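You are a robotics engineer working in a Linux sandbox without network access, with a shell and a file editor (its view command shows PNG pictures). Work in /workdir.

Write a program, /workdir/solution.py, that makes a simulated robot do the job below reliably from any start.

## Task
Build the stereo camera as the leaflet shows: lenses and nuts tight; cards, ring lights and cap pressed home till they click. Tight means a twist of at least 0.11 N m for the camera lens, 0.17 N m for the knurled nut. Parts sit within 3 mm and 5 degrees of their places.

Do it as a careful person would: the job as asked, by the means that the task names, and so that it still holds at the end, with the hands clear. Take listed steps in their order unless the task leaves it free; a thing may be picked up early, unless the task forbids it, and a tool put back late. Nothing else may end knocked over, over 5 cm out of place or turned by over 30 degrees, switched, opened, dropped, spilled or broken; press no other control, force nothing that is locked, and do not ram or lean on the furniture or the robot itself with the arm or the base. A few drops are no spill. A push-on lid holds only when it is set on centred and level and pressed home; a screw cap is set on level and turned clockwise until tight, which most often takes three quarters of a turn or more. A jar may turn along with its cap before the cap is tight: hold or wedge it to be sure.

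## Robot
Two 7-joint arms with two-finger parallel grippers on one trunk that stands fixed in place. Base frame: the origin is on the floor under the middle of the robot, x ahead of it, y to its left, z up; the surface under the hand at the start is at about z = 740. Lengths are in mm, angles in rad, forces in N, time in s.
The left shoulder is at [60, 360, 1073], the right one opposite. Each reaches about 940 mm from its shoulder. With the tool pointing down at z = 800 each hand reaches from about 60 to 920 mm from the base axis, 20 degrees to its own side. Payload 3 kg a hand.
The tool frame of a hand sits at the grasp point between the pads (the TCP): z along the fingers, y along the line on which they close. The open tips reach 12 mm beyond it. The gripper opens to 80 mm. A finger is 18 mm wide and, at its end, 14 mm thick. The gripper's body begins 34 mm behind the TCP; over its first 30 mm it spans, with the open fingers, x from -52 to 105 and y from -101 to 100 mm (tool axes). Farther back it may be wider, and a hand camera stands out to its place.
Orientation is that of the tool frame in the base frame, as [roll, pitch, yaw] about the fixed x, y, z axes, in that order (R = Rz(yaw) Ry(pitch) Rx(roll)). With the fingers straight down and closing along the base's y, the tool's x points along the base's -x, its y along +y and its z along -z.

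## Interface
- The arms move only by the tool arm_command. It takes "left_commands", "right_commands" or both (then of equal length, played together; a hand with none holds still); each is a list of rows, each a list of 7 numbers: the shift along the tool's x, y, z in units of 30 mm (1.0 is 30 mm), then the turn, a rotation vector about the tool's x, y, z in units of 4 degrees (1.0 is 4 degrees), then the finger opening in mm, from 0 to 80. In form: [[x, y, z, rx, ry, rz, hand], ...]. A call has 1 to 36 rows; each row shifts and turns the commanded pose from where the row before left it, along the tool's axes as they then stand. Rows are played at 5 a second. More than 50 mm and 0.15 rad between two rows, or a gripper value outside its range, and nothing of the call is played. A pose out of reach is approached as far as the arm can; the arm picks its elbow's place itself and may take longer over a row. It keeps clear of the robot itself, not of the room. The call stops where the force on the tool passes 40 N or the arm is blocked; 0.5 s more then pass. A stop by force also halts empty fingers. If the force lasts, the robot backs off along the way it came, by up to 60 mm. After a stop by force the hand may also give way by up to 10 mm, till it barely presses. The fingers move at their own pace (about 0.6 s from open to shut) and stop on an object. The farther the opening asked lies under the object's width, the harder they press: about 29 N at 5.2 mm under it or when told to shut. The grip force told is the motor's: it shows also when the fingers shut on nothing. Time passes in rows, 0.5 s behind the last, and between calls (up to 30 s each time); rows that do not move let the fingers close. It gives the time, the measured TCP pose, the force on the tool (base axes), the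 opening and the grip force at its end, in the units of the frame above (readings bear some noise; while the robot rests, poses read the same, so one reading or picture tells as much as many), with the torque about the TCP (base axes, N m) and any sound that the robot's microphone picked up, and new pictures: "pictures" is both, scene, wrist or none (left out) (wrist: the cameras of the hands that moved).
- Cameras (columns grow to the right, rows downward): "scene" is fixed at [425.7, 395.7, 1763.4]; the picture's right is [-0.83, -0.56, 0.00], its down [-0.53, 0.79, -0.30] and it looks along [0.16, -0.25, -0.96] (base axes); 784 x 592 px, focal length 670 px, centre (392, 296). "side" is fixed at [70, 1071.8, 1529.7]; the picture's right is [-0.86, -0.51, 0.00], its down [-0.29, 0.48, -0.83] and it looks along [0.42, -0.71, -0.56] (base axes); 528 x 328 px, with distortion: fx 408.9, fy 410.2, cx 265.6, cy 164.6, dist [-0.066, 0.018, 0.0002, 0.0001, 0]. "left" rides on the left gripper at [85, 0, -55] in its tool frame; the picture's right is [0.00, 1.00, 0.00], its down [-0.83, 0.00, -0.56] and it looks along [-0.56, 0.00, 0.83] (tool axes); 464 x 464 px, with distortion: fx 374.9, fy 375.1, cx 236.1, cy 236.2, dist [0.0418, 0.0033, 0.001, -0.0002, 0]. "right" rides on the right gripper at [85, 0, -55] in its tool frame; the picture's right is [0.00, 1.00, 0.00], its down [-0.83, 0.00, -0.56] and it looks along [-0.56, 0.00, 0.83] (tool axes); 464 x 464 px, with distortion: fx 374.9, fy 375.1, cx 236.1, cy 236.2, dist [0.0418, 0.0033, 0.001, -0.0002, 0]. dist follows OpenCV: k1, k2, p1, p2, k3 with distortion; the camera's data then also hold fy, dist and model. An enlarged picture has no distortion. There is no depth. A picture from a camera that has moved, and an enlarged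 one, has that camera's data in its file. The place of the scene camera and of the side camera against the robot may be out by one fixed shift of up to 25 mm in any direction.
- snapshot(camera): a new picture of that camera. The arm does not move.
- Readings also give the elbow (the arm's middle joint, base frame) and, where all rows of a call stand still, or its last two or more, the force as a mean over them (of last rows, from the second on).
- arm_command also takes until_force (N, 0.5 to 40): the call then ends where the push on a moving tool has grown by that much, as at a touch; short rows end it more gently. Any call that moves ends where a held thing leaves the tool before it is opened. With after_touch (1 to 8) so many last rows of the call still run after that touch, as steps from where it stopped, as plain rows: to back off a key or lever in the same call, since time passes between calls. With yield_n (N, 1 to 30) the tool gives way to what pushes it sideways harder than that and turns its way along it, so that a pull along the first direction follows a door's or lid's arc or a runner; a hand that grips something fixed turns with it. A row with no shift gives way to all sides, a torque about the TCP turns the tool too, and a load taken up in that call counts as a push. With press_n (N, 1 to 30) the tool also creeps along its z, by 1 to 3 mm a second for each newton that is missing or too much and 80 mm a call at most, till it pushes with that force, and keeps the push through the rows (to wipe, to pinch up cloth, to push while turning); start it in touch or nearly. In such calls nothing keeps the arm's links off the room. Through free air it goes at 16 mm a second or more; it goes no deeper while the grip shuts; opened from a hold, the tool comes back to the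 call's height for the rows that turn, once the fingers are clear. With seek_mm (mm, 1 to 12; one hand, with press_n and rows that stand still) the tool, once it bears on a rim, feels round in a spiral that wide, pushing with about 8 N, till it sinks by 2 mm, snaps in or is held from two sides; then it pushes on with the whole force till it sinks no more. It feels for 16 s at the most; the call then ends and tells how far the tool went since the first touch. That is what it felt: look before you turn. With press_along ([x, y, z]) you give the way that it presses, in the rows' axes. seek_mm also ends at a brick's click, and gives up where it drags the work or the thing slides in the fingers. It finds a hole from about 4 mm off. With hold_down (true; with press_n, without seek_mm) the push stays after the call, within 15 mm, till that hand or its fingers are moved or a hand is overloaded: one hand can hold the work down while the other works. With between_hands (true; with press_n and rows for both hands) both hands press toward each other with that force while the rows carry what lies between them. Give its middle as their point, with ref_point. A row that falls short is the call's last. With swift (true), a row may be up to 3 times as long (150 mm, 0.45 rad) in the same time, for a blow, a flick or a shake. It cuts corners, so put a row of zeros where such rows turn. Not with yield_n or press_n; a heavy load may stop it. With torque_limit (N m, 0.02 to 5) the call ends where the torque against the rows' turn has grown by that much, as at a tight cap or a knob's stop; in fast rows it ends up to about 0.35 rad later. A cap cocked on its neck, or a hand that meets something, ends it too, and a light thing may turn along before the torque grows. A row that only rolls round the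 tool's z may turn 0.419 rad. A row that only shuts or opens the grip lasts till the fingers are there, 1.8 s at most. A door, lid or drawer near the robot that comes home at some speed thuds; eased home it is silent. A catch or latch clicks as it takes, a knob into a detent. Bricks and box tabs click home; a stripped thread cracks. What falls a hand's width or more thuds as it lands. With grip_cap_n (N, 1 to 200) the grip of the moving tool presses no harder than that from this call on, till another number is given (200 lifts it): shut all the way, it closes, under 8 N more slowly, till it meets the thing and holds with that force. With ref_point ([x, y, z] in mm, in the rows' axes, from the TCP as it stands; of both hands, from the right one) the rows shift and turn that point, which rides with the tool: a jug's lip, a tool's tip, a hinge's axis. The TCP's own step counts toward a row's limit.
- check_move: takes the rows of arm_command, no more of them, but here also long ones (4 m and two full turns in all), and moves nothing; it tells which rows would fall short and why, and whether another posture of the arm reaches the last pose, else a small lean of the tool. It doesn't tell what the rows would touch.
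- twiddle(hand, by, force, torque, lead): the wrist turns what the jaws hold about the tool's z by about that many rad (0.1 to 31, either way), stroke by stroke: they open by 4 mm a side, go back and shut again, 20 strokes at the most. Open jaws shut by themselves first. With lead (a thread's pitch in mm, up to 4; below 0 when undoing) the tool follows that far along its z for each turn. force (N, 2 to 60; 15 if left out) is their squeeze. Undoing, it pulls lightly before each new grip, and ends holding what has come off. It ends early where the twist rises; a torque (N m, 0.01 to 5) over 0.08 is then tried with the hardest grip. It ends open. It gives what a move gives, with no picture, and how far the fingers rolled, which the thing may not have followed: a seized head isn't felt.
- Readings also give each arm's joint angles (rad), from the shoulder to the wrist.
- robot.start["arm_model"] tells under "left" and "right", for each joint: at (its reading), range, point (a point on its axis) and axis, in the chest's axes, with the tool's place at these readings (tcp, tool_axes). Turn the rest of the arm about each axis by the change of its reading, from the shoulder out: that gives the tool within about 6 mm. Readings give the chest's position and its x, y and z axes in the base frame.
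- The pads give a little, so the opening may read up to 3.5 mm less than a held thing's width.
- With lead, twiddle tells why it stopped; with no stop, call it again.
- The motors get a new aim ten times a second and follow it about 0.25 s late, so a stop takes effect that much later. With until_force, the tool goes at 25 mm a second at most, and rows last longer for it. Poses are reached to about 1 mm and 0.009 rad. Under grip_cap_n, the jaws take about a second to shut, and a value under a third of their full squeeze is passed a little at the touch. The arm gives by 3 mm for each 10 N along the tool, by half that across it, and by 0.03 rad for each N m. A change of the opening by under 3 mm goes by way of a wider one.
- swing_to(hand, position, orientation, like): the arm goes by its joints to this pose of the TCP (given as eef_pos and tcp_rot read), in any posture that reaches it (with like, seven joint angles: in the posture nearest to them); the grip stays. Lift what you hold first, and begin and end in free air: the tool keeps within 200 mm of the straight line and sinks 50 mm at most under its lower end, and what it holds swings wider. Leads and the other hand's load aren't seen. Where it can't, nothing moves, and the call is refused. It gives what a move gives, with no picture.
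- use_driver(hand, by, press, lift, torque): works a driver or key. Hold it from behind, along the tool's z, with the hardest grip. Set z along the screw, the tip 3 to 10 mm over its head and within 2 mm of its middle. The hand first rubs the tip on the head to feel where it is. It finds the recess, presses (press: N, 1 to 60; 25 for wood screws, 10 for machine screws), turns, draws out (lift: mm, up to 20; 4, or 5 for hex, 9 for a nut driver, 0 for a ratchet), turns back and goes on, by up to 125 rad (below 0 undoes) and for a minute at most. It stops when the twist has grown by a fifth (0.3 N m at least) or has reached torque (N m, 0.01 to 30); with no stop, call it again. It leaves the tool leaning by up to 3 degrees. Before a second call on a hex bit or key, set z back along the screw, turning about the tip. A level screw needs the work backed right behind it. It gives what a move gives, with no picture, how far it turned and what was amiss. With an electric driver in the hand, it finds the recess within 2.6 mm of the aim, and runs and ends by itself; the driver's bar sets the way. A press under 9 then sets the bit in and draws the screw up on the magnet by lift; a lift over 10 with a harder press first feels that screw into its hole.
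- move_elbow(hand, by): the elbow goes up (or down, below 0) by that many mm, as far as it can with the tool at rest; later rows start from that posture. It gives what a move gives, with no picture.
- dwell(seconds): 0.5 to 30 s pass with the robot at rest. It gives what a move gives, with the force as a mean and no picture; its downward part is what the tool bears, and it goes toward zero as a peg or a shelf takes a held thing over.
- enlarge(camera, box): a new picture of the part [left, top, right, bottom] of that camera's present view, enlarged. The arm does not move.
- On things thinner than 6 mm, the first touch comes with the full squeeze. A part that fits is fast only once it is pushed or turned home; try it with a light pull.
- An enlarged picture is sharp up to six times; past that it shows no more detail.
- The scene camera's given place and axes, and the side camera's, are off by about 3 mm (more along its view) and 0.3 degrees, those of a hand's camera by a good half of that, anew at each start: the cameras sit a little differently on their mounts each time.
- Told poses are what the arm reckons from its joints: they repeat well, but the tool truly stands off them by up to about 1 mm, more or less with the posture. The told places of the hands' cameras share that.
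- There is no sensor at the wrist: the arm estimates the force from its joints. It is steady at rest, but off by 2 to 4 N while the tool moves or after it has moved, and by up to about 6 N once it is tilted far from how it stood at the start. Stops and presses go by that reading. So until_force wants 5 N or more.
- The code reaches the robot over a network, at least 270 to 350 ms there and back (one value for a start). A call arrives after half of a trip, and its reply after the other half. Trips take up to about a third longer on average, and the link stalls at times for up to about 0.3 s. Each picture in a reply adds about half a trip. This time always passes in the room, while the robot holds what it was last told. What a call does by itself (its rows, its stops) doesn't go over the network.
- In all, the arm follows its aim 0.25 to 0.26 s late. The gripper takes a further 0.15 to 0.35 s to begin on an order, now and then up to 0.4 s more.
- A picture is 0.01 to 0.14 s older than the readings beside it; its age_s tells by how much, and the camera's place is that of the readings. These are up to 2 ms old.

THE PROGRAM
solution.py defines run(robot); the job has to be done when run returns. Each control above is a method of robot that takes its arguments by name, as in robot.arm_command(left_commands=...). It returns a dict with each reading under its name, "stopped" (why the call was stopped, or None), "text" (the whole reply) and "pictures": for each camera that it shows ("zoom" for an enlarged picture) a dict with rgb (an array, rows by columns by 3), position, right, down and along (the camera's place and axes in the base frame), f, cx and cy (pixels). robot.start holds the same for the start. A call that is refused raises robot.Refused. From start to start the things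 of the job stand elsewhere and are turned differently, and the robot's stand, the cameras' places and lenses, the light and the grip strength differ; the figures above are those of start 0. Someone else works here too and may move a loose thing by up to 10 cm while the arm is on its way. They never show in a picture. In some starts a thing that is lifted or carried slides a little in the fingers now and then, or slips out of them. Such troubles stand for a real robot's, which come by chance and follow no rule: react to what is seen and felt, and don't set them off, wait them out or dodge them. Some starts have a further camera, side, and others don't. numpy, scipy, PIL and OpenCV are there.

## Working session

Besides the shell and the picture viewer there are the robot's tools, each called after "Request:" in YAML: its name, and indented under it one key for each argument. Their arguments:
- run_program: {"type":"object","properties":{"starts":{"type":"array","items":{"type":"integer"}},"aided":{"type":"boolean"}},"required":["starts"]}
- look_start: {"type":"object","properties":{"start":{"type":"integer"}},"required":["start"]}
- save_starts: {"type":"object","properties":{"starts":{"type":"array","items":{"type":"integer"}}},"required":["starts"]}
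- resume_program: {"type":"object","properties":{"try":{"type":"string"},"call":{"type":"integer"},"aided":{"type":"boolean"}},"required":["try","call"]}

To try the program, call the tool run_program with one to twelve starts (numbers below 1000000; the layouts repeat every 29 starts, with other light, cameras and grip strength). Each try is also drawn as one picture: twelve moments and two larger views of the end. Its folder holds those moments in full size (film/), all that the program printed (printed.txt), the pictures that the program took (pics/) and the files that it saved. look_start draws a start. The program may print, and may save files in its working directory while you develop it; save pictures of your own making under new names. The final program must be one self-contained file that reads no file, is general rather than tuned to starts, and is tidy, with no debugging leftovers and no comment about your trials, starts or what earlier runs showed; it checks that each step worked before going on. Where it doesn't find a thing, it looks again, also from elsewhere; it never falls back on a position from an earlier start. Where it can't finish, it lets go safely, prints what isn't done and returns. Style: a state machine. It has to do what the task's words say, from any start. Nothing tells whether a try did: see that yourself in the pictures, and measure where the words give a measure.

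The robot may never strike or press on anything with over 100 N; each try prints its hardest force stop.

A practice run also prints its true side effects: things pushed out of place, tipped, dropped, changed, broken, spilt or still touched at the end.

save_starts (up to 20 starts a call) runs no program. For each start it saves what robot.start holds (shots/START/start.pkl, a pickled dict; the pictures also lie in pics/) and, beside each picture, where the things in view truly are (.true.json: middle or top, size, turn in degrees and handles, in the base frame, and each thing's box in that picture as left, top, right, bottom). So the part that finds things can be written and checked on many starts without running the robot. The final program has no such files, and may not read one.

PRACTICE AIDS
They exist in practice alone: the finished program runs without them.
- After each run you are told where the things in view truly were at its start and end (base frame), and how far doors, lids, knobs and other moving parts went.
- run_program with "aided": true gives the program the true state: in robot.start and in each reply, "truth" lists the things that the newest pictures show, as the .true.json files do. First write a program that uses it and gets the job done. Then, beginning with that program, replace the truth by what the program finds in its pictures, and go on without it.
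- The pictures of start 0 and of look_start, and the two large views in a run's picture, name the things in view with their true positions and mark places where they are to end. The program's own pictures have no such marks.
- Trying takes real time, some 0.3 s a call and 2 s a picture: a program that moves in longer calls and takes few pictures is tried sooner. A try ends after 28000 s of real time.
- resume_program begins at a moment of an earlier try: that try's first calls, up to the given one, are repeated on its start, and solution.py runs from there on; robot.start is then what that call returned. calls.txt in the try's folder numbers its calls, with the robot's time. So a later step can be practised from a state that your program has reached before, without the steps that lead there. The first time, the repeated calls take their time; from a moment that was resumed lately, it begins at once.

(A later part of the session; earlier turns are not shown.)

Request:
run_program:
  starts: [143,144,146,147,148,149,150,151,152,153,154,167]

```text
start 143: the program ran to its end; ended at 1369 s after 542 calls; force stops 0; side effects: none; picture: runs/039_start143/film.png
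truly, at the start (base frame, mm): camera base middle [644.0, 119.0, 752.0], turned -80.0 degrees; camera cube middle [599.0, 583.0, 759.0], turned -42.0 degrees; camera cube middle [470.0, 281.0, 759.0], turned 33.0 degrees; pattern projector middle [685.0, 478.0, 771.0], turned -49.0 degrees; camera hood middle [802.0, 97.0, 782.0], turned 101.0 degrees; lens filter middle [577.0, -226.0, 747.0], turned 95.0 degrees; lens filter middle [521.0, 150.0, 747.0], turned 47.0 degrees; image card middle [725.0, 360.0, 769.0], turned -90.0 degrees; power card middle [725.0, 420.0, 769.0], turned -90.0 degrees; camera lens middle [535.0, -312.0, 755.0], turned 117.0 degrees; camera lens middle [555.0, -105.0, 755.0], turned -68.0 degrees; knurled nut middle [540.0, 355.0, 748.0], turned -107.0 degrees; ring light middle [709.0, -314.0, 749.0], turned -128.0 degrees; knurled nut middle [851.0, 347.0, 748.0], turned 142.0 degrees; ring light middle [744.0, -127.0, 749.0], turned 3.0 degrees; projector cap middle [514.0, 69.0, 747.0], turned 135.0 degrees
truly, at the end (base frame, mm): camera base middle [643.0, 110.0, 752.0], turned -80.0 degrees; camera cube middle [716.0, 21.0, 761.0], turned -11.0 degrees; camera cube middle [630.0, 183.0, 771.0], turned 10.0 degrees; pattern projector middle [643.0, 110.0, 783.0], turned -80.0 degrees; camera hood middle [644.0, 111.0, 794.0], turned 100.0 degrees; lens filter middle [657.0, 37.0, 837.0], turned 121.0 degrees; lens filter middle [631.0, 184.0, 837.0], turned 11.0 degrees; image card middle [637.0, 147.0, 776.0], turned -79.0 degrees; power card middle [652.0, 73.0, 778.0], turned -79.0 degrees; camera lens middle [719.0, 50.0, 757.0], turned 5.0 degrees; camera lens middle [630.0, 183.0, 801.0], turned -1.0 degrees; knurled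 nut middle [668.0, -28.0, 765.0], turned -72.0 degrees; ring light middle [657.0, 37.0, 839.0], turned -88.0 degrees; knurled nut middle [618.0, 248.0, 765.0], turned 120.0 degrees; ring light middle [630.0, 185.0, 839.0], turned 14.0 degrees; projector cap middle [644.0, 111.0, 838.0], turned 146.0 degrees
Setback: the hood does not go in
Setback: the hood does not go in
Setback: the hood does not go in
Setback: the hood does not go in

start 144: the program ran to its end; ended at 1024 s after 381 calls; force stops 0; side effects: none; picture: runs/039_start144/film.png
truly, at the start (base frame, mm): camera base middle [645.0, 108.0, 752.0], turned -94.0 degrees; camera cube middle [535.0, 393.0, 759.0], turned -109.0 degrees; camera cube middle [655.0, 379.0, 759.0], turned 52.0 degrees; pattern projector middle [831.0, 267.0, 771.0], turned -45.0 degrees; camera hood middle [787.0, -67.0, 782.0], turned -89.0 degrees; lens filter middle [547.0, 13.0, 747.0], turned -78.0 degrees; lens filter middle [646.0, -403.0, 747.0], turned -22.0 degrees; image card middle [725.0, 360.0, 769.0], turned -90.0 degrees; power card middle [725.0, 420.0, 769.0], turned -90.0 degrees; camera lens middle [547.0, 77.0, 755.0], turned 171.0 degrees; camera lens middle [641.0, -130.0, 755.0], turned 152.0 degrees; knurled nut middle [780.0, 384.0, 748.0], turned 46.0 degrees; ring light middle [599.0, -236.0, 749.0], turned 58.0 degrees; knurled nut middle [531.0, 209.0, 748.0], turned 62.0 degrees; ring light middle [702.0, -272.0, 749.0], turned -36.0 degrees; projector cap middle [503.0, -345.0, 747.0], turned 164.0 degrees
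truly, at the end (base frame, mm): camera base middle [644.0, 105.0, 752.0], turned -95.0 degrees; camera cube middle [638.0, 30.0, 771.0], turned 175.0 degrees; camera cube middle [651.0, 180.0, 771.0], turned -5.0 degrees; pattern projector middle [645.0, 105.0, 783.0], turned -95.0 degrees; camera hood middle [644.0, 106.0, 794.0], turned -95.0 degrees; lens filter middle [650.0, 180.0, 837.0], turned -114.0 degrees; lens filter middle [639.0, 31.0, 837.0], turned 17.0 degrees; image card middle [647.0, 143.0, 776.0], turned -94.0 degrees; power card middle [641.0, 67.0, 776.0], turned -95.0 degrees; camera lens middle [651.0, 180.0, 801.0], turned -79.0 degrees; camera lens middle [638.0, 30.0, 801.0], turned -143.0 degrees; knurled nut middle [656.0, 244.0, 765.0], turned -14.0 degrees; ring light middle [650.0, 180.0, 839.0], turned 70.0 degrees; knurled nut middle [632.0, -35.0, 765.0], turned 140.0 degrees; ring light middle [638.0, 31.0, 839.0], turned -11.0 degrees; projector cap middle [644.0, 106.0, 838.0], turned -141.0 degrees
Setback: the fingers did not get hold of the nut
Setback: the nut is not where it was thought to be

start 146: the program ran to its end; ended at 1101 s after 420 calls; force stops 0; side effects: none; picture: runs/039_start146/film.png
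truly, at the start (base frame, mm): camera base middle [579.0, 223.0, 752.0], turned -87.0 degrees; camera cube middle [739.0, 367.0, 759.0], turned 5.0 degrees; camera cube middle [534.0, 567.0, 759.0], turned 133.0 degrees; pattern projector middle [539.0, 668.0, 771.0], turned 151.0 degrees; camera hood middle [720.0, 2.0, 782.0], turned -91.0 degrees; lens filter middle [818.0, 131.0, 747.0], turned -40.0 degrees; lens filter middle [519.0, -41.0, 747.0], turned -117.0 degrees; image card middle [725.0, 460.0, 769.0], turned -90.0 degrees; power card middle [725.0, 520.0, 769.0], turned -90.0 degrees; camera lens middle [826.0, 33.0, 755.0], turned 159.0 degrees; camera lens middle [456.0, 168.0, 755.0], turned 81.0 degrees; knurled nut middle [484.0, 420.0, 748.0], turned 57.0 degrees; ring light middle [782.0, -244.0, 749.0], turned -115.0 degrees; knurled nut middle [694.0, 584.0, 748.0], turned 165.0 degrees; ring light middle [523.0, -132.0, 749.0], turned 70.0 degrees; projector cap middle [705.0, -215.0, 747.0], turned 65.0 degrees
truly, at the end (base frame, mm): camera base middle [578.0, 223.0, 752.0], turned -87.0 degrees; camera cube middle [582.0, 148.0, 771.0], turned 3.0 degrees; camera cube middle [574.0, 298.0, 771.0], turned 93.0 degrees; pattern projector middle [578.0, 223.0, 783.0], turned 93.0 degrees; camera hood middle [578.0, 224.0, 794.0], turned -86.0 degrees; lens filter middle [583.0, 149.0, 837.0], turned -67.0 degrees; lens filter middle [574.0, 298.0, 837.0], turned -84.0 degrees; image card middle [576.0, 261.0, 776.0], turned -87.0 degrees; power card middle [580.0, 185.0, 776.0], turned -87.0 degrees; camera lens middle [582.0, 148.0, 801.0], turned -65.0 degrees; camera lens middle [574.0, 298.0, 801.0], turned 113.0 degrees;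 knurled nut middle [586.0, 83.0, 765.0], turned 68.0 degrees; ring light middle [583.0, 149.0, 839.0], turned -82.0 degrees; knurled nut middle [570.0, 363.0, 765.0], turned 87.0 degrees; ring light middle [573.0, 299.0, 839.0], turned 104.0 degrees; projector cap middle [578.0, 224.0, 838.0], turned 128.0 degrees
Setback: the projector has left the fingers
Setback: the projector is not where it was thought to be

start 147: the program ran to its end; ended at 1738 s after 834 calls; force stops 0; side effects: none; picture: runs/039_start147/film.png
truly, at the start (base frame, mm): camera base middle [703.0, 86.0, 752.0], turned -89.0 degrees; camera cube middle [531.0, 439.0, 759.0], turned -112.0 degrees; camera cube middle [557.0, 523.0, 759.0], turned 86.0 degrees; pattern projector middle [741.0, 450.0, 771.0], turned -24.0 degrees; camera hood middle [847.0, 64.0, 782.0], turned -91.0 degrees; lens filter middle [569.0, -230.0, 747.0], turned -91.0 degrees; lens filter middle [550.0, -300.0, 747.0], turned -125.0 degrees; image card middle [775.0, 310.0, 769.0], turned -90.0 degrees; power card middle [775.0, 370.0, 769.0], turned -90.0 degrees; camera lens middle [541.0, -55.0, 755.0], turned -29.0 degrees; camera lens middle [508.0, -214.0, 755.0], turned -115.0 degrees; knurled nut middle [837.0, 401.0, 748.0], turned -95.0 degrees; ring light middle [762.0, -423.0, 749.0], turned 72.0 degrees; knurled nut middle [612.0, 341.0, 748.0], turned -93.0 degrees; ring light middle [775.0, -268.0, 749.0], turned 12.0 degrees; projector cap middle [685.0, -223.0, 747.0], turned 111.0 degrees
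truly, at the end (base frame, mm): camera base middle [702.0, 86.0, 752.0], turned -89.0 degrees; camera cube middle [701.0, 161.0, 771.0], turned -179.0 degrees; camera cube middle [703.0, 11.0, 771.0], turned 0.0 degrees; pattern projector middle [702.0, 86.0, 783.0], turned -89.0 degrees; camera hood middle [702.0, 86.0, 794.0], turned 91.0 degrees; lens filter middle [569.0, -230.0, 747.0], turned -91.0 degrees; lens filter middle [550.0, -300.0, 747.0], turned -125.0 degrees; image card middle [702.0, 124.0, 776.0], turned -90.0 degrees; power card middle [703.0, 48.0, 776.0], turned -89.0 degrees; camera lens middle [701.0, 161.0, 801.0], turned 42.0 degrees; camera lens middle [703.0, 11.0, 801.0], turned -58.0 degrees; knurled nut middle [700.0, 226.0, 765.0], turned -159.0 degrees; ring light middle [762.0, -423.0, 749.0], turned 72.0 degrees; knurled nut middle [565.0, 28.0, 753.0], turned -180.0 degrees; ring light middle [775.0, -268.0, 749.0], turned 12.0 degrees; projector cap middle [685.0, -223.0, 747.0], turned 111.0 degrees
Setback: the fingers did not get hold of the hood
Setback: the nut has left the fingers
Setback: the nut is not where it was thought to be
Setback: the nut is not where it was thought to be
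Setback: the nut is not where it was thought to be
Setback: the nut is not where it was thought to be
Setback: the nut is not where it was thought to be
Setback: the nut is not where it was thought to be
Setback: the nut is not where it was thought to be
Setback: the nut is not where it was thought to be
Setback: the nut is not where it was thought to be
Setback: the nut is not where it was thought to be
Setback: the nut is not where it was thought to be
Setback: the nut is not where it was thought to be
Setback: the nut is not where it was thought to be
Setback: the nut is not where it was thought to be
Setback: the nut is not where it was thought to be
Setback: the nut is not where it was thought to be
Not done: nut
Not done: filter
Not done: filter
Not done: ring light
Not done: ring light
Not done: cap

start 148: the program ran to its end; ended at 1018 s after 349 calls; force stops 0; side effects: none; picture: runs/039_start148/film.png
truly, at the start (base frame, mm): camera base middle [591.0, 198.0, 752.0], turned -96.0 degrees; camera cube middle [864.0, 449.0, 759.0], turned 157.0 degrees; camera cube middle [725.0, 677.0, 759.0], turned -170.0 degrees; pattern projector middle [493.0, 385.0, 771.0], turned 2.0 degrees; camera hood middle [843.0, 155.0, 782.0], turned 85.0 degrees; lens filter middle [730.0, 53.0, 747.0], turned 167.0 degrees; lens filter middle [764.0, 169.0, 747.0], turned -10.0 degrees; image card middle [725.0, 460.0, 769.0], turned -90.0 degrees; power card middle [725.0, 520.0, 769.0], turned -90.0 degrees; camera lens middle [549.0, -56.0, 755.0], turned -124.0 degrees; camera lens middle [545.0, -132.0, 755.0], turned -147.0 degrees; knurled nut middle [617.0, 564.0, 748.0], turned 39.0 degrees; ring light middle [488.0, 155.0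, 749.0], turned -101.0 degrees; knurled nut middle [684.0, 357.0, 748.0], turned -124.0 degrees; ring light middle [478.0, 19.0, 749.0], turned -121.0 degrees; projector cap middle [640.0, -150.0, 747.0], turned -90.0 degrees
truly, at the end (base frame, mm): camera base middle [590.0, 196.0, 752.0], turned -96.0 degrees; camera cube middle [582.0, 122.0, 771.0], turned 174.0 degrees; camera cube middle [598.0, 271.0, 771.0], turned 84.0 degrees; pattern projector middle [590.0, 196.0, 783.0], turned -96.0 degrees; camera hood middle [589.0, 198.0, 794.0], turned 84.0 degrees; lens filter middle [582.0, 122.0, 837.0], turned 176.0 degrees; lens filter middle [597.0, 271.0, 837.0], turned -3.0 degrees; image card middle [594.0, 234.0, 776.0], turned -96.0 degrees; power card middle [586.0, 159.0, 776.0], turned -96.0 degrees; camera lens middle [582.0, 122.0, 801.0], turned -74.0 degrees; camera lens middle [598.0, 271.0, 801.0], turned -67.0 degrees; knurled nut middle [604.0, 336.0, 765.0], turned -46.0 degrees; ring light middle [582.0, 123.0, 839.0], turned -152.0 degrees; knurled nut middle [576.0, 57.0, 765.0], turned -130.0 degrees; ring light middle [597.0, 272.0, 839.0], turned -82.0 degrees; projector cap middle [589.0, 198.0, 838.0], turned -125.0 degrees
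Setback: the nut has left the fingers

start 149: the program ran to its end; ended at 1019 s after 363 calls; force stops 0; side effects: none; picture: runs/039_start149/film.png
truly, at the start (base frame, mm): camera base middle [680.0, 50.0, 752.0], turned -90.0 degrees; camera cube middle [547.0, 12.0, 759.0], turned 135.0 degrees; camera cube middle [636.0, 334.0, 759.0], turned -175.0 degrees; pattern projector middle [875.0, 328.0, 771.0], turned -141.0 degrees; camera hood middle [864.0, 83.0, 782.0], turned -73.0 degrees; lens filter middle [683.0, -404.0, 747.0], turned -171.0 degrees; lens filter middle [669.0, -210.0, 747.0], turned -12.0 degrees; image card middle [775.0, 310.0, 769.0], turned -90.0 degrees; power card middle [775.0, 370.0, 769.0], turned -90.0 degrees; camera lens middle [605.0, 16.0, 755.0], turned 44.0 degrees; camera lens middle [585.0, -290.0, 755.0], turned -11.0 degrees; knurled nut middle [550.0, 181.0, 748.0], turned 39.0 degrees; ring light middle [553.0, -78.0, 749.0], turned 178.0 degrees; knurled nut middle [908.0, 389.0, 748.0], turned 93.0 degrees; ring light middle [835.0, -240.0, 749.0], turned -14.0 degrees; projector cap middle [727.0, -197.0, 747.0], turned 31.0 degrees
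truly, at the end (base frame, mm): camera base middle [680.0, 54.0, 752.0], turned -91.0 degrees; camera cube middle [678.0, -21.0, 771.0], turned 179.0 degrees; camera cube middle [681.0, 129.0, 771.0], turned 179.0 degrees; pattern projector middle [679.0, 54.0, 783.0], turned -91.0 degrees; camera hood middle [680.0, 54.0, 794.0], turned -91.0 degrees; lens filter middle [682.0, 130.0, 837.0], turned -143.0 degrees; lens filter middle [678.0, -20.0, 837.0], turned 0.0 degrees; image card middle [680.0, 92.0, 776.0], turned -91.0 degrees; power card middle [679.0, 16.0, 776.0], turned -91.0 degrees; camera lens middle [681.0, 129.0, 801.0], turned 99.0 degrees; camera lens middle [678.0, -21.0, 801.0], turned 46.0 degrees; knurled nut middle [682.0, 194.0, 765.0], turned 35.0 degrees; ring light middle [682.0, 129.0, 839.0], turned -138.0 degrees; knurled nut middle [677.0, -86.0, 765.0], turned 117.0 degrees; ring light middle [678.0, -21.0, 839.0], turned 45.0 degrees; projector cap middle [680.0, 54.0, 838.0], turned 45.0 degrees
Setback: the lens is not where it was thought to be

start 150: the program ran to its end; ended at 1095 s after 407 calls; force stops 0; side effects: none; picture: runs/039_start150/film.png
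truly, at the start (base frame, mm): camera base middle [640.0, 46.0, 752.0], turned 82.0 degrees; camera cube middle [778.0, 406.0, 759.0], turned 46.0 degrees; camera cube middle [915.0, 325.0, 759.0], turned -58.0 degrees; pattern projector middle [682.0, 251.0, 771.0], turned -87.0 degrees; camera hood middle [841.0, 36.0, 782.0], turned -97.0 degrees; lens filter middle [616.0, -188.0, 747.0], turned 40.0 degrees; lens filter middle [738.0, 3.0, 747.0], turned 10.0 degrees; image card middle [825.0, 260.0, 769.0], turned -90.0 degrees; power card middle [825.0, 320.0, 769.0], turned -90.0 degrees; camera lens middle [800.0, -221.0, 755.0], turned -117.0 degrees; camera lens middle [586.0, -406.0, 755.0], turned -70.0 degrees; knurled nut middle [877.0, 420.0, 748.0], turned -68.0 degrees; ring light middle [735.0, -242.0, 749.0], turned -3.0 degrees; knurled nut middle [679.0, 369.0, 748.0], turned -94.0 degrees; ring light middle [781.0, -326.0, 749.0], turned -88.0 degrees; projector cap middle [856.0, -396.0, 747.0], turned 87.0 degrees
truly, at the end (base frame, mm): camera base middle [640.0, 44.0, 752.0], turned 82.0 degrees; camera cube middle [629.0, -30.0, 771.0], turned -8.0 degrees; camera cube middle [651.0, 118.0, 771.0], turned -8.0 degrees; pattern projector middle [641.0, 45.0, 783.0], turned -98.0 degrees; camera hood middle [641.0, 43.0, 794.0], turned -98.0 degrees; lens filter middle [631.0, -31.0, 837.0], turned 62.0 degrees; lens filter middle [651.0, 117.0, 837.0], turned 136.0 degrees; image card middle [635.0, 7.0, 776.0], turned -98.0 degrees; power card middle [646.0, 82.0, 776.0], turned -98.0 degrees; camera lens middle [629.0, -30.0, 801.0], turned -55.0 degrees; camera lens middle [651.0, 118.0, 801.0], turned 7.0 degrees; knurled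 nut middle [661.0, 183.0, 765.0], turned -169.0 degrees; ring light middle [652.0, 118.0, 839.0], turned 19.0 degrees; knurled nut middle [620.0, -94.0, 765.0], turned 67.0 degrees; ring light middle [630.0, -31.0, 839.0], turned -53.0 degrees; projector cap middle [641.0, 43.0, 838.0], turned 154.0 degrees
Setback: the cube has left the fingers

start 151: the program ran to its end; ended at 1480 s after 590 calls; force stops 0; side effects: none; picture: runs/039_start151/film.png
truly, at the start (base frame, mm): camera base middle [716.0, 170.0, 752.0], turned -178.0 degrees; camera cube middle [514.0, 407.0, 759.0], turned 66.0 degrees; camera cube middle [601.0, 447.0, 759.0], turned -44.0 degrees; pattern projector middle [643.0, 344.0, 771.0], turned 155.0 degrees; camera hood middle [817.0, -89.0, 782.0], turned 99.0 degrees; lens filter middle [488.0, 7.0, 747.0], turned 92.0 degrees; lens filter middle [616.0, -167.0, 747.0], turned -4.0 degrees; image card middle [725.0, 360.0, 769.0], turned -90.0 degrees; power card middle [725.0, 420.0, 769.0], turned -90.0 degrees; camera lens middle [551.0, -66.0, 755.0], turned -111.0 degrees; camera lens middle [550.0, -283.0, 755.0], turned 61.0 degrees; knurled nut middle [584.0, 506.0, 748.0], turned 40.0 degrees; ring light middle [630.0, -65.0, 749.0], turned 41.0 degrees; knurled nut middle [674.0, 274.0, 748.0], turned 1.0 degrees; ring light middle [704.0, -332.0, 749.0], turned 106.0 degrees; projector cap middle [477.0, -165.0, 747.0], turned -136.0 degrees
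truly, at the end (base frame, mm): camera base middle [580.0, 158.0, 752.0], turned 121.0 degrees; camera cube middle [542.0, 223.0, 771.0], turned 121.0 degrees; camera cube middle [619.0, 94.0, 771.0], turned -59.0 degrees; pattern projector middle [580.0, 159.0, 783.0], turned 121.0 degrees; camera hood middle [581.0, 158.0, 794.0], turned -59.0 degrees; lens filter middle [620.0, 93.0, 837.0], turned 107.0 degrees; lens filter middle [544.0, 222.0, 837.0], turned 26.0 degrees; image card middle [600.0, 126.0, 776.0], turned 121.0 degrees; power card middle [561.0, 191.0, 776.0], turned 121.0 degrees; camera lens middle [619.0, 94.0, 801.0], turned -51.0 degrees; camera lens middle [542.0, 223.0, 801.0], turned 136.0 degrees; knurled nut middle [652.0, 38.0, 765.0], turned 68.0 degrees; ring light middle [543.0, 222.0, 839.0], turned 57.0 degrees; knurled nut middle [509.0, 278.0, 765.0], turned 44.0 degrees; ring light middle [620.0, 93.0, 839.0], turned 152.0 degrees; projector cap middle [581.0, 158.0, 838.0], turned -118.0 degrees
Setback: the base has left the fingers
Setback: the cube has left the fingers
Setback: the cube does not go in
Setback: the cube does not go in
Setback: the cube does not go in
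Setback: the cube does not go in
Setback: the cube does not go in
Setback: the cube does not go in
Setback: the cube has left the fingers
Setback: the fingers did not get hold of the nut
Setback: the nut is not where it was thought to be

start 152: the program ran to its end; ended at 1015 s after 352 calls; force stops 0; side effects: none; picture: runs/039_start152/film.png
truly, at the start (base frame, mm): camera base middle [660.0, 54.0, 752.0], turned -89.0 degrees; camera cube middle [604.0, 290.0, 759.0], turned -105.0 degrees; camera cube middle [571.0, 488.0, 759.0], turned 50.0 degrees; pattern projector middle [715.0, 515.0, 771.0], turned 26.0 degrees; camera hood middle [778.0, 35.0, 782.0], turned 90.0 degrees; lens filter middle [552.0, -128.0, 747.0], turned -41.0 degrees; lens filter middle [573.0, -437.0, 747.0], turned -26.0 degrees; image card middle [775.0, 260.0, 769.0], turned -90.0 degrees; power card middle [775.0, 320.0, 769.0], turned -90.0 degrees; camera lens middle [775.0, -258.0, 755.0], turned 79.0 degrees; camera lens middle [886.0, -179.0, 755.0], turned -160.0 degrees; knurled nut middle [888.0, 264.0, 748.0], turned 127.0 degrees; ring light middle [903.0, -278.0, 749.0], turned -75.0 degrees; knurled nut middle [665.0, 373.0, 748.0], turned -158.0 degrees; ring light middle [641.0, -314.0, 749.0], turned 106.0 degrees; projector cap middle [818.0, -194.0, 747.0], turned -99.0 degrees
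truly, at the end (base frame, mm): camera base middle [663.0, 55.0, 752.0], turned -89.0 degrees; camera cube middle [664.0, -20.0, 771.0], turned -180.0 degrees; camera cube middle [663.0, 130.0, 771.0], turned 1.0 degrees; pattern projector middle [663.0, 55.0, 783.0], turned -89.0 degrees; camera hood middle [663.0, 56.0, 794.0], turned 90.0 degrees; lens filter middle [662.0, 131.0, 837.0], turned -11.0 degrees; lens filter middle [663.0, -19.0, 837.0], turned 20.0 degrees; image card middle [663.0, 93.0, 776.0], turned -90.0 degrees; power card middle [663.0, 17.0, 776.0], turned -90.0 degrees; camera lens middle [663.0, 130.0, 801.0], turned 151.0 degrees; camera lens middle [664.0, -20.0, 801.0], turned -150.0 degrees; knurled nut middle [664.0, -85.0, 765.0], turned 150.0 degrees; ring light middle [664.0, -19.0, 839.0], turned -30.0 degrees; knurled nut middle [662.0, 195.0, 765.0], turned 136.0 degrees; ring light middle [662.0, 131.0, 839.0], turned 152.0 degrees; projector cap middle [663.0, 56.0, 838.0], turned -53.0 degrees

start 153: the program ran to its end; ended at 993 s after 355 calls; force stops 0; side effects: none; picture: runs/039_start153/film.png
truly, at the start (base frame, mm): camera base middle [614.0, -142.0, 752.0], turned -94.0 degrees; camera cube middle [624.0, 348.0, 759.0], turned -110.0 degrees; camera cube middle [520.0, 47.0, 759.0], turned -130.0 degrees; pattern projector middle [538.0, 282.0, 771.0], turned 38.0 degrees; camera hood middle [771.0, 80.0, 782.0], turned 78.0 degrees; lens filter middle [510.0, -438.0, 747.0], turned 97.0 degrees; lens filter middle [551.0, -381.0, 747.0], turned -16.0 degrees; image card middle [725.0, 260.0, 769.0], turned -90.0 degrees; power card middle [725.0, 320.0, 769.0], turned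 -90.0 degrees; camera lens middle [782.0, -344.0, 755.0], turned -113.0 degrees; camera lens middle [745.0, -226.0, 755.0], turned 177.0 degrees; knurled nut middle [522.0, 170.0, 748.0], turned 152.0 degrees; ring light middle [507.0, -53.0, 749.0], turned 25.0 degrees; knurled nut middle [735.0, 405.0, 748.0], turned 177.0 degrees; ring light middle [808.0, -280.0, 749.0], turned 178.0 degrees; projector cap middle [699.0, -347.0, 747.0], turned -3.0 degrees
truly, at the end (base frame, mm): camera base middle [613.0, -144.0, 752.0], turned -96.0 degrees; camera cube middle [621.0, -69.0, 771.0], turned 174.0 degrees; camera cube middle [605.0, -218.0, 771.0], turned -96.0 degrees; pattern projector middle [614.0, -144.0, 783.0], turned -96.0 degrees; camera hood middle [614.0, -143.0, 794.0], turned 84.0 degrees; lens filter middle [606.0, -218.0, 837.0], turned 124.0 degrees; lens filter middle [622.0, -68.0, 837.0], turned 8.0 degrees; image card middle [617.0, -106.0, 776.0], turned -96.0 degrees; power card middle [609.0, -181.0, 776.0], turned 84.0 degrees; camera lens middle [621.0, -69.0, 801.0], turned -48.0 degrees; camera lens middle [605.0, -218.0, 801.0], turned -151.0 degrees; knurled nut middle [599.0, -283.0, 765.0], turned 164.0 degrees; ring light middle [606.0, -217.0, 839.0], turned 65.0 degrees; knurled nut middle [628.0, -4.0, 765.0], turned 97.0 degrees; ring light middle [622.0, -68.0, 839.0], turned -157.0 degrees; projector cap middle [614.0, -143.0, 838.0], turned 6.0 degrees
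Setback: the lens has left the fingers

start 154: the program ran to its end; ended at 1022 s after 363 calls; force stops 0; side effects: none; picture: runs/039_start154/film.png
truly, at the start (base frame, mm): camera base middle [727.0, 103.0, 752.0], turned -89.0 degrees; camera cube middle [509.0, 408.0, 759.0], turned 62.0 degrees; camera cube middle [635.0, 236.0, 759.0], turned 81.0 degrees; pattern projector middle [568.0, 277.0, 771.0], turned 129.0 degrees; camera hood middle [870.0, 221.0, 782.0], turned -95.0 degrees; lens filter middle [755.0, -116.0, 747.0], turned 58.0 degrees; lens filter middle [665.0, -158.0, 747.0], turned -170.0 degrees; image card middle [775.0, 410.0, 769.0], turned -90.0 degrees; power card middle [775.0, 470.0, 769.0], turned -90.0 degrees; camera lens middle [548.0, -296.0, 755.0], turned 178.0 degrees; camera lens middle [806.0, 12.0, 755.0], turned 153.0 degrees; knurled nut middle [523.0, 500.0, 748.0], turned 107.0 degrees; ring light middle [563.0, 49.0, 749.0], turned -155.0 degrees; knurled nut middle [714.0, 326.0, 748.0], turned -62.0 degrees; ring light middle [591.0, -121.0, 749.0], turned -137.0 degrees; projector cap middle [686.0, -280.0, 747.0], turned -56.0 degrees
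truly, at the end (base frame, mm): camera base middle [728.0, 103.0, 752.0], turned -90.0 degrees; camera cube middle [728.0, 177.0, 771.0], turned 0.0 degrees; camera cube middle [728.0, 28.0, 771.0], turned 90.0 degrees; pattern projector middle [728.0, 103.0, 783.0], turned 90.0 degrees; camera hood middle [728.0, 104.0, 794.0], turned -90.0 degrees; lens filter middle [728.0, 28.0, 837.0], turned 73.0 degrees; lens filter middle [728.0, 178.0, 837.0], turned 174.0 degrees; image card middle [728.0, 141.0, 776.0], turned -90.0 degrees; power card middle [728.0, 65.0, 776.0], turned -90.0 degrees; camera lens middle [728.0, 177.0, 801.0], turned -94.0 degrees; camera lens middle [728.0, 28.0, 801.0], turned 120.0 degrees; knurled nut middle [728.0, -37.0, 765.0], turned 83.0 degrees; ring light middle [728.0, 179.0, 839.0], turned -140.0 degrees; knurled nut middle [728.0, 243.0, 765.0], turned -133.0 degrees; ring light middle [728.0, 29.0, 839.0], turned -122.0 degrees; projector cap middle [728.0, 104.0, 838.0], turned -56.0 degrees

start 167: the program ran to its end; ended at 1168 s after 457 calls; force stops 0; side effects: none; picture: runs/039_start167/film.png
truly, at the start (base frame, mm): camera base middle [595.0, 75.0, 752.0], turned 93.0 degrees; camera cube middle [769.0, 442.0, 759.0], turned -108.0 degrees; camera cube middle [757.0, 338.0, 759.0], turned 92.0 degrees; pattern projector middle [809.0, 228.0, 771.0], turned 131.0 degrees; camera hood middle [698.0, 143.0, 782.0], turned -89.0 degrees; lens filter middle [476.0, -93.0, 747.0], turned -60.0 degrees; lens filter middle [446.0, 114.0, 747.0], turned -160.0 degrees; image card middle [675.0, 410.0, 769.0], turned -90.0 degrees; power card middle [675.0, 470.0, 769.0], turned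 -90.0 degrees; camera lens middle [495.0, -156.0, 755.0], turned -78.0 degrees; camera lens middle [773.0, -41.0, 755.0], turned 85.0 degrees; knurled nut middle [424.0, 532.0, 748.0], turned -17.0 degrees; ring light middle [784.0, 77.0, 749.0], turned -174.0 degrees; knurled nut middle [574.0, 425.0, 748.0], turned 119.0 degrees; ring light middle [687.0, -163.0, 749.0], turned 94.0 degrees; projector cap middle [499.0, -254.0, 747.0], turned -128.0 degrees
truly, at the end (base frame, mm): camera base middle [595.0, 74.0, 752.0], turned 93.0 degrees; camera cube middle [599.0, -1.0, 771.0], turned -177.0 degrees; camera cube middle [592.0, 149.0, 771.0], turned 93.0 degrees; pattern projector middle [596.0, 74.0, 783.0], turned -87.0 degrees; camera hood middle [596.0, 73.0, 794.0], turned -87.0 degrees; lens filter middle [601.0, -2.0, 837.0], turned -58.0 degrees; lens filter middle [593.0, 147.0, 837.0], turned -173.0 degrees; image card middle [597.0, 36.0, 776.0], turned -87.0 degrees; power card middle [594.0, 112.0, 776.0], turned -87.0 degrees; camera lens middle [599.0, -1.0, 801.0], turned -35.0 degrees; camera lens middle [592.0, 149.0, 801.0], turned 143.0 degrees; knurled nut middle [602.0, -66.0, 765.0], turned -69.0 degrees; ring light middle [593.0, 148.0, 839.0], turned 174.0 degrees; knurled nut middle [589.0, 214.0, 765.0], turned 83.0 degrees; ring light middle [600.0, -2.0, 839.0], turned 112.0 degrees; projector cap middle [596.0, 73.0, 838.0], turned -103.0 degrees
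Setback: the projector has left the fingers
Setback: the fingers did not get hold of the hood
```

```bash
cd /workdir; ls; wc -l src/*.py; grep -n -E "^(!!|end|   (plan|identify|likeliest|found))" runs/039_start143/log.txt | head -80; cat runs/039_start143/printed.txt | tail -30
```

```text
__pycache__
brief.sh
build.sh
collect1.py
crop.py
dev.py
drops.py
ed.py
exp2.py
exp3.py
exp_common.py
exp_drag.py
exp_drop.py
exp_head.py
exp_hood.py
exp_nut.py
exp_slip.py
exp_tight.py
fake.py
fin.py
fk.py
leaf.py
lib0.py
lib1.py
meas.py
mkrooms.py
mont.py
pics
rat.py
rect.py
rooms.pkl
runs
sd.py
sd2.py
seg.sh
short.sh
shots
slides.py
slips.py
solution.py
solution_032.py
src
src_017
src_019
src_024
src_027
src_029
src_030
src_032
src_035
src_036
src_038
start0
t1.py
t10.py
t11.py
t12.py
t13.py
t14.py
t15.py
t16.py
t17.py
t18.py
t19.py
t2.py
t20.py
t21.py
t22.py
t23.py
t24.py
t25.py
t26.py
t27.py
t28.py
t29.py
t3.py
t30.py
t31.py
t32.py
t33.py
t34.py
t35.py
t4.py
t5.py
t6.py
t7.py
t8.py
t9.py
tab.py
v
viewdata.py
viewsurvey.py
why.sh
   273 src/a_shapes.py
   249 src/b_vision.py
   204 src/c_survey.py
   213 src/c_tumbled.py
   229 src/d_arm.py
   612 src/e_plan.py
   645 src/f_build.py
    77 src/z_debug.py
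  2502 total
16:   found [('base', 640, 118, -81), ('hood', 799, 97, 101), ('green', 723, 358, 92), ('blue ', 723, 418, 90), ('ring ', 708, -315, 0), ('ring ', 744, -127, 0), ('proje', 682, 477, 133), ('cube', 596, 581, 50), ('cube', 467, 281, 33), ('filte', 577, -225, 0), ('filte', 518, 150, 0), ('cap', 511, 68, 0), ('nut', 537, 353, 0), ('nut', 849, 346, 0), ('lens', 534, -312, 0), ('lens', 554, -105, 0), ('leafl', 931, 2, 6), ('holde', 723, 388, 90)] missing []
33:   plan left green card step 9.7 [723.19, 358.42, 784.0, 2.33, 0.0, 0.0] -> [637.04, 154.79, 791.0, 9.49, 0.0, 0.0] cost 0.41 cpu 0.28
72:   plan left blue card step 9.7 [723.11, 417.76, 784.0, 0.15, 0.0, 0.0] -> [649.47, 79.9, 790.88, 9.47, 0.0, 0.0] cost 0.4 cpu 0.2
111:   plan left projector step 33.8 [682.0, 476.51, 777.0, -47.45, 0.0, 0.0] -> [643.37, 116.95, 788.8, -80.47, 0.0, 0.0] cost 2.09 cpu 0.22
150:   plan left cube step 29.7 [467.33, 280.77, 765.0, -56.91, 0.0, 0.0] -> [630.95, 191.34, 777.41, -80.54, 0.0, 0.0] cost 2.07 cpu 0.2
188:   plan left cube step 29.7 [596.24, 581.0, 765.0, -40.08, 0.0, 0.0] -> [655.52, 42.84, 777.26, -80.56, 0.0, 0.0] cost 0.08 cpu 0.19
227:   plan left lens step 29.2 [554.07, -104.91, 772.5, -90.0, 0.0, 0.0] -> [631.24, 191.11, 817.57, -25.49, 0.0, 0.0] cost 0.15 cpu 0.26
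271:   plan right lens step 29.2 [534.22, -312.18, 772.5, 45.0, 0.0, 0.0] -> [655.23, 43.17, 817.27, 124.53, 0.0, 0.0] cost 0.17 cpu 0.22
316:   plan left hood step 53.8 [798.65, 96.73, 805.0, -78.96, 0.0, 0.0] -> [643.59, 118.06, 817.45, -80.36, 0.0, 0.0] cost 1.29 cpu 0.18
350:!! set_down Setback the hood does not go in 
397:   found [('base', 642, 118, -80), ('ring ', 708, -315, 0), ('ring ', 744, -127, 0), ('filte', 577, -225, 0), ('filte', 518, 150, 0), ('cap', 511, 68, 0), ('nut', 537, 353, 0), ('nut', 849, 346, 0), ('hood?', 811, 41, 101), ('leafl', 931, 2, 6), ('holde', 723, 388, 90)] missing []
409:   identify hood sure 0.95 [811.33, 41.05, 782.0] lean 0 guess [810.64, 41.1, 782.0] 
411:   plan left hood relocate 21.8 [811.33, 41.05, 832.18, -33.9, -10.0, 0.0] -> [604.0, -104.0, 832.18, -3.9, -10.0, 0.0] cost 15.32 cpu 0.58
434:   plan right hood step 53.8 [603.77, -103.08, 805.0, 130.94, 0.0, 0.0] -> [642.28, 117.79, 817.54, 99.57, 0.0, 0.0] cost 0.25 cpu 0.21
470:!! set_down Setback the hood does not go in 
518:   found [('base', 639, 114, -80), ('ring ', 708, -315, 0), ('ring ', 744, -127, 0), ('filte', 577, -225, 0), ('filte', 518, 150, 0), ('cap', 511, 68, 0), ('nut', 537, 353, 0), ('nut', 849, 346, 0), ('hood', 604, -101, -49), ('leafl', 931, 2, 6), ('holde', 723, 388, 90)] missing []
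522:   plan right hood step 53.8 [603.7, -101.43, 807.19, 131.33, 18.0, 0.0] -> [639.48, 114.01, 819.88, -79.84, 18.0, 0.0] cost 3.9 cpu 0.2
555:!! set_down Setback the hood does not go in 
604:   found [('base', 639, 114, -80), ('ring ', 708, -315, 0), ('ring ', 744, -127, 0), ('filte', 577, -225, 0), ('filte', 518, 150, 0), ('cap', 511, 68, 0), ('nut', 537, 353, 0), ('nut', 849, 346, 0), ('hood', 604, -102, -48), ('leafl', 931, 2, 6), ('holde', 723, 388, 90)] missing []
608:   plan left hood step 53.8 [604.45, -102.01, 807.19, -48.44, 18.0, 0.0] -> [639.03, 114.09, 820.02, 100.13, 18.0, 0.0] cost 4.37 cpu 0.19
642:!! set_down Setback the hood does not go in 
687:   found [('base', 642, 108, -79), ('ring ', 708, -315, 0), ('ring ', 744, -127, 0), ('filte', 577, -225, 0), ('filte', 518, 150, 0), ('cap', 511, 68, 0), ('nut', 537, 353, 0), ('nut', 849, 346, 0), ('hood', 603, -101, -49), ('leafl', 931, 2, 6), ('holde', 723, 388, 90)] missing []
691:   plan left hood step 53.8 [603.39, -101.37, 805.0, -48.74, 0.0, 0.0] -> [641.7, 108.01, 817.22, -79.16, 0.0, 0.0] cost 6.16 cpu 0.2
730:   plan left nut step 24.2 [848.81, 345.54, 757.23, -50.0, -26.0, 0.0] -> [616.62, 244.62, 774.64, -41.27, -26.0, 0.0] cost 8.44 cpu 0.29
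754:   found [('base', 642, 108, -79), ('ring ', 708, -315, 0), ('ring ', 744, -127, 0), ('filte', 577, -225, 0), ('filte', 518, 150, 0), ('cap', 511, 68, 0), ('nut', 537, 353, 0), ('nut', 849, 346, 0), ('leafl', 931, 2, 6), ('holde', 723, 388, 90)] missing []
758:   plan left nut step 24.2 [848.81, 345.54, 757.23, -50.0, -26.0, 0.0] -> [615.88, 245.23, 774.64, -41.3, -26.0, 0.0] cost 8.44 cpu 0.26
822:   plan right nut step 24.2 [537.07, 353.16, 757.23, 70.0, -26.0, 0.0] -> [670.32, -29.59, 774.06, 139.27, -26.0, 0.0] cost 10.19 cpu 0.16
915:   found [('base', 641, 110, -80), ('ring ', 708, -315, 0), ('ring ', 744, -127, 0), ('filte', 577, -225, 0), ('filte', 518, 150, 0), ('cap', 511, 68, 0), ('leafl', 931, 2, 6), ('holde', 723, 388, 90)] missing []
919:   plan left filter step 33.1 [517.85, 149.8, 758.5, -30.0, 0.0, 0.0] -> [628.38, 183.77, 848.28, -64.94, 0.0, 0.0] cost 0.14 cpu 0.21
956:   plan right filter step 33.1 [576.52, -224.81, 758.5, 60.0, 0.0, 0.0] -> [657.0, 36.53, 848.67, 85.32, 0.0, 0.0] cost 0.02 cpu 0.14
1017:   found [('base', 642, 110, -80), ('ring ', 708, -315, 0), ('ring ', 744, -127, 0), ('cap', 511, 68, 0), ('leafl', 931, 2, 6), ('holde', 723, 388, 90)] missing []
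1021:   plan right ring light step 53.4 [743.81, -126.91, 756.88, 60.0, -10.0, 0.0] -> [629.41, 184.26, 847.34, 70.13, -10.0, 0.0] cost 0.66 cpu 0.16
1061:   plan right ring light step 53.4 [708.34, -314.9, 755.5, 45.0, 0.0, 0.0] -> [656.37, 37.38, 845.5, 85.28, 0.0, 0.0] cost 0.04 cpu 0.08
1123:   found [('base', 642, 110, -80), ('cap', 511, 68, 0), ('leafl', 931, 2, 6), ('holde', 723, 388, 90)] missing []
1127:   plan right cap step 29.0 [511.11, 68.12, 756.38, 60.0, -10.0, 0.0] -> [642.2, 110.1, 846.89, 70.13, -10.0, 0.0] cost 0.7 cpu 0.07
1168:end 1369.2 15
Setback: the hood does not go in
Setback: the hood does not go in
Setback: the hood does not go in
Setback: the hood does not go in
```

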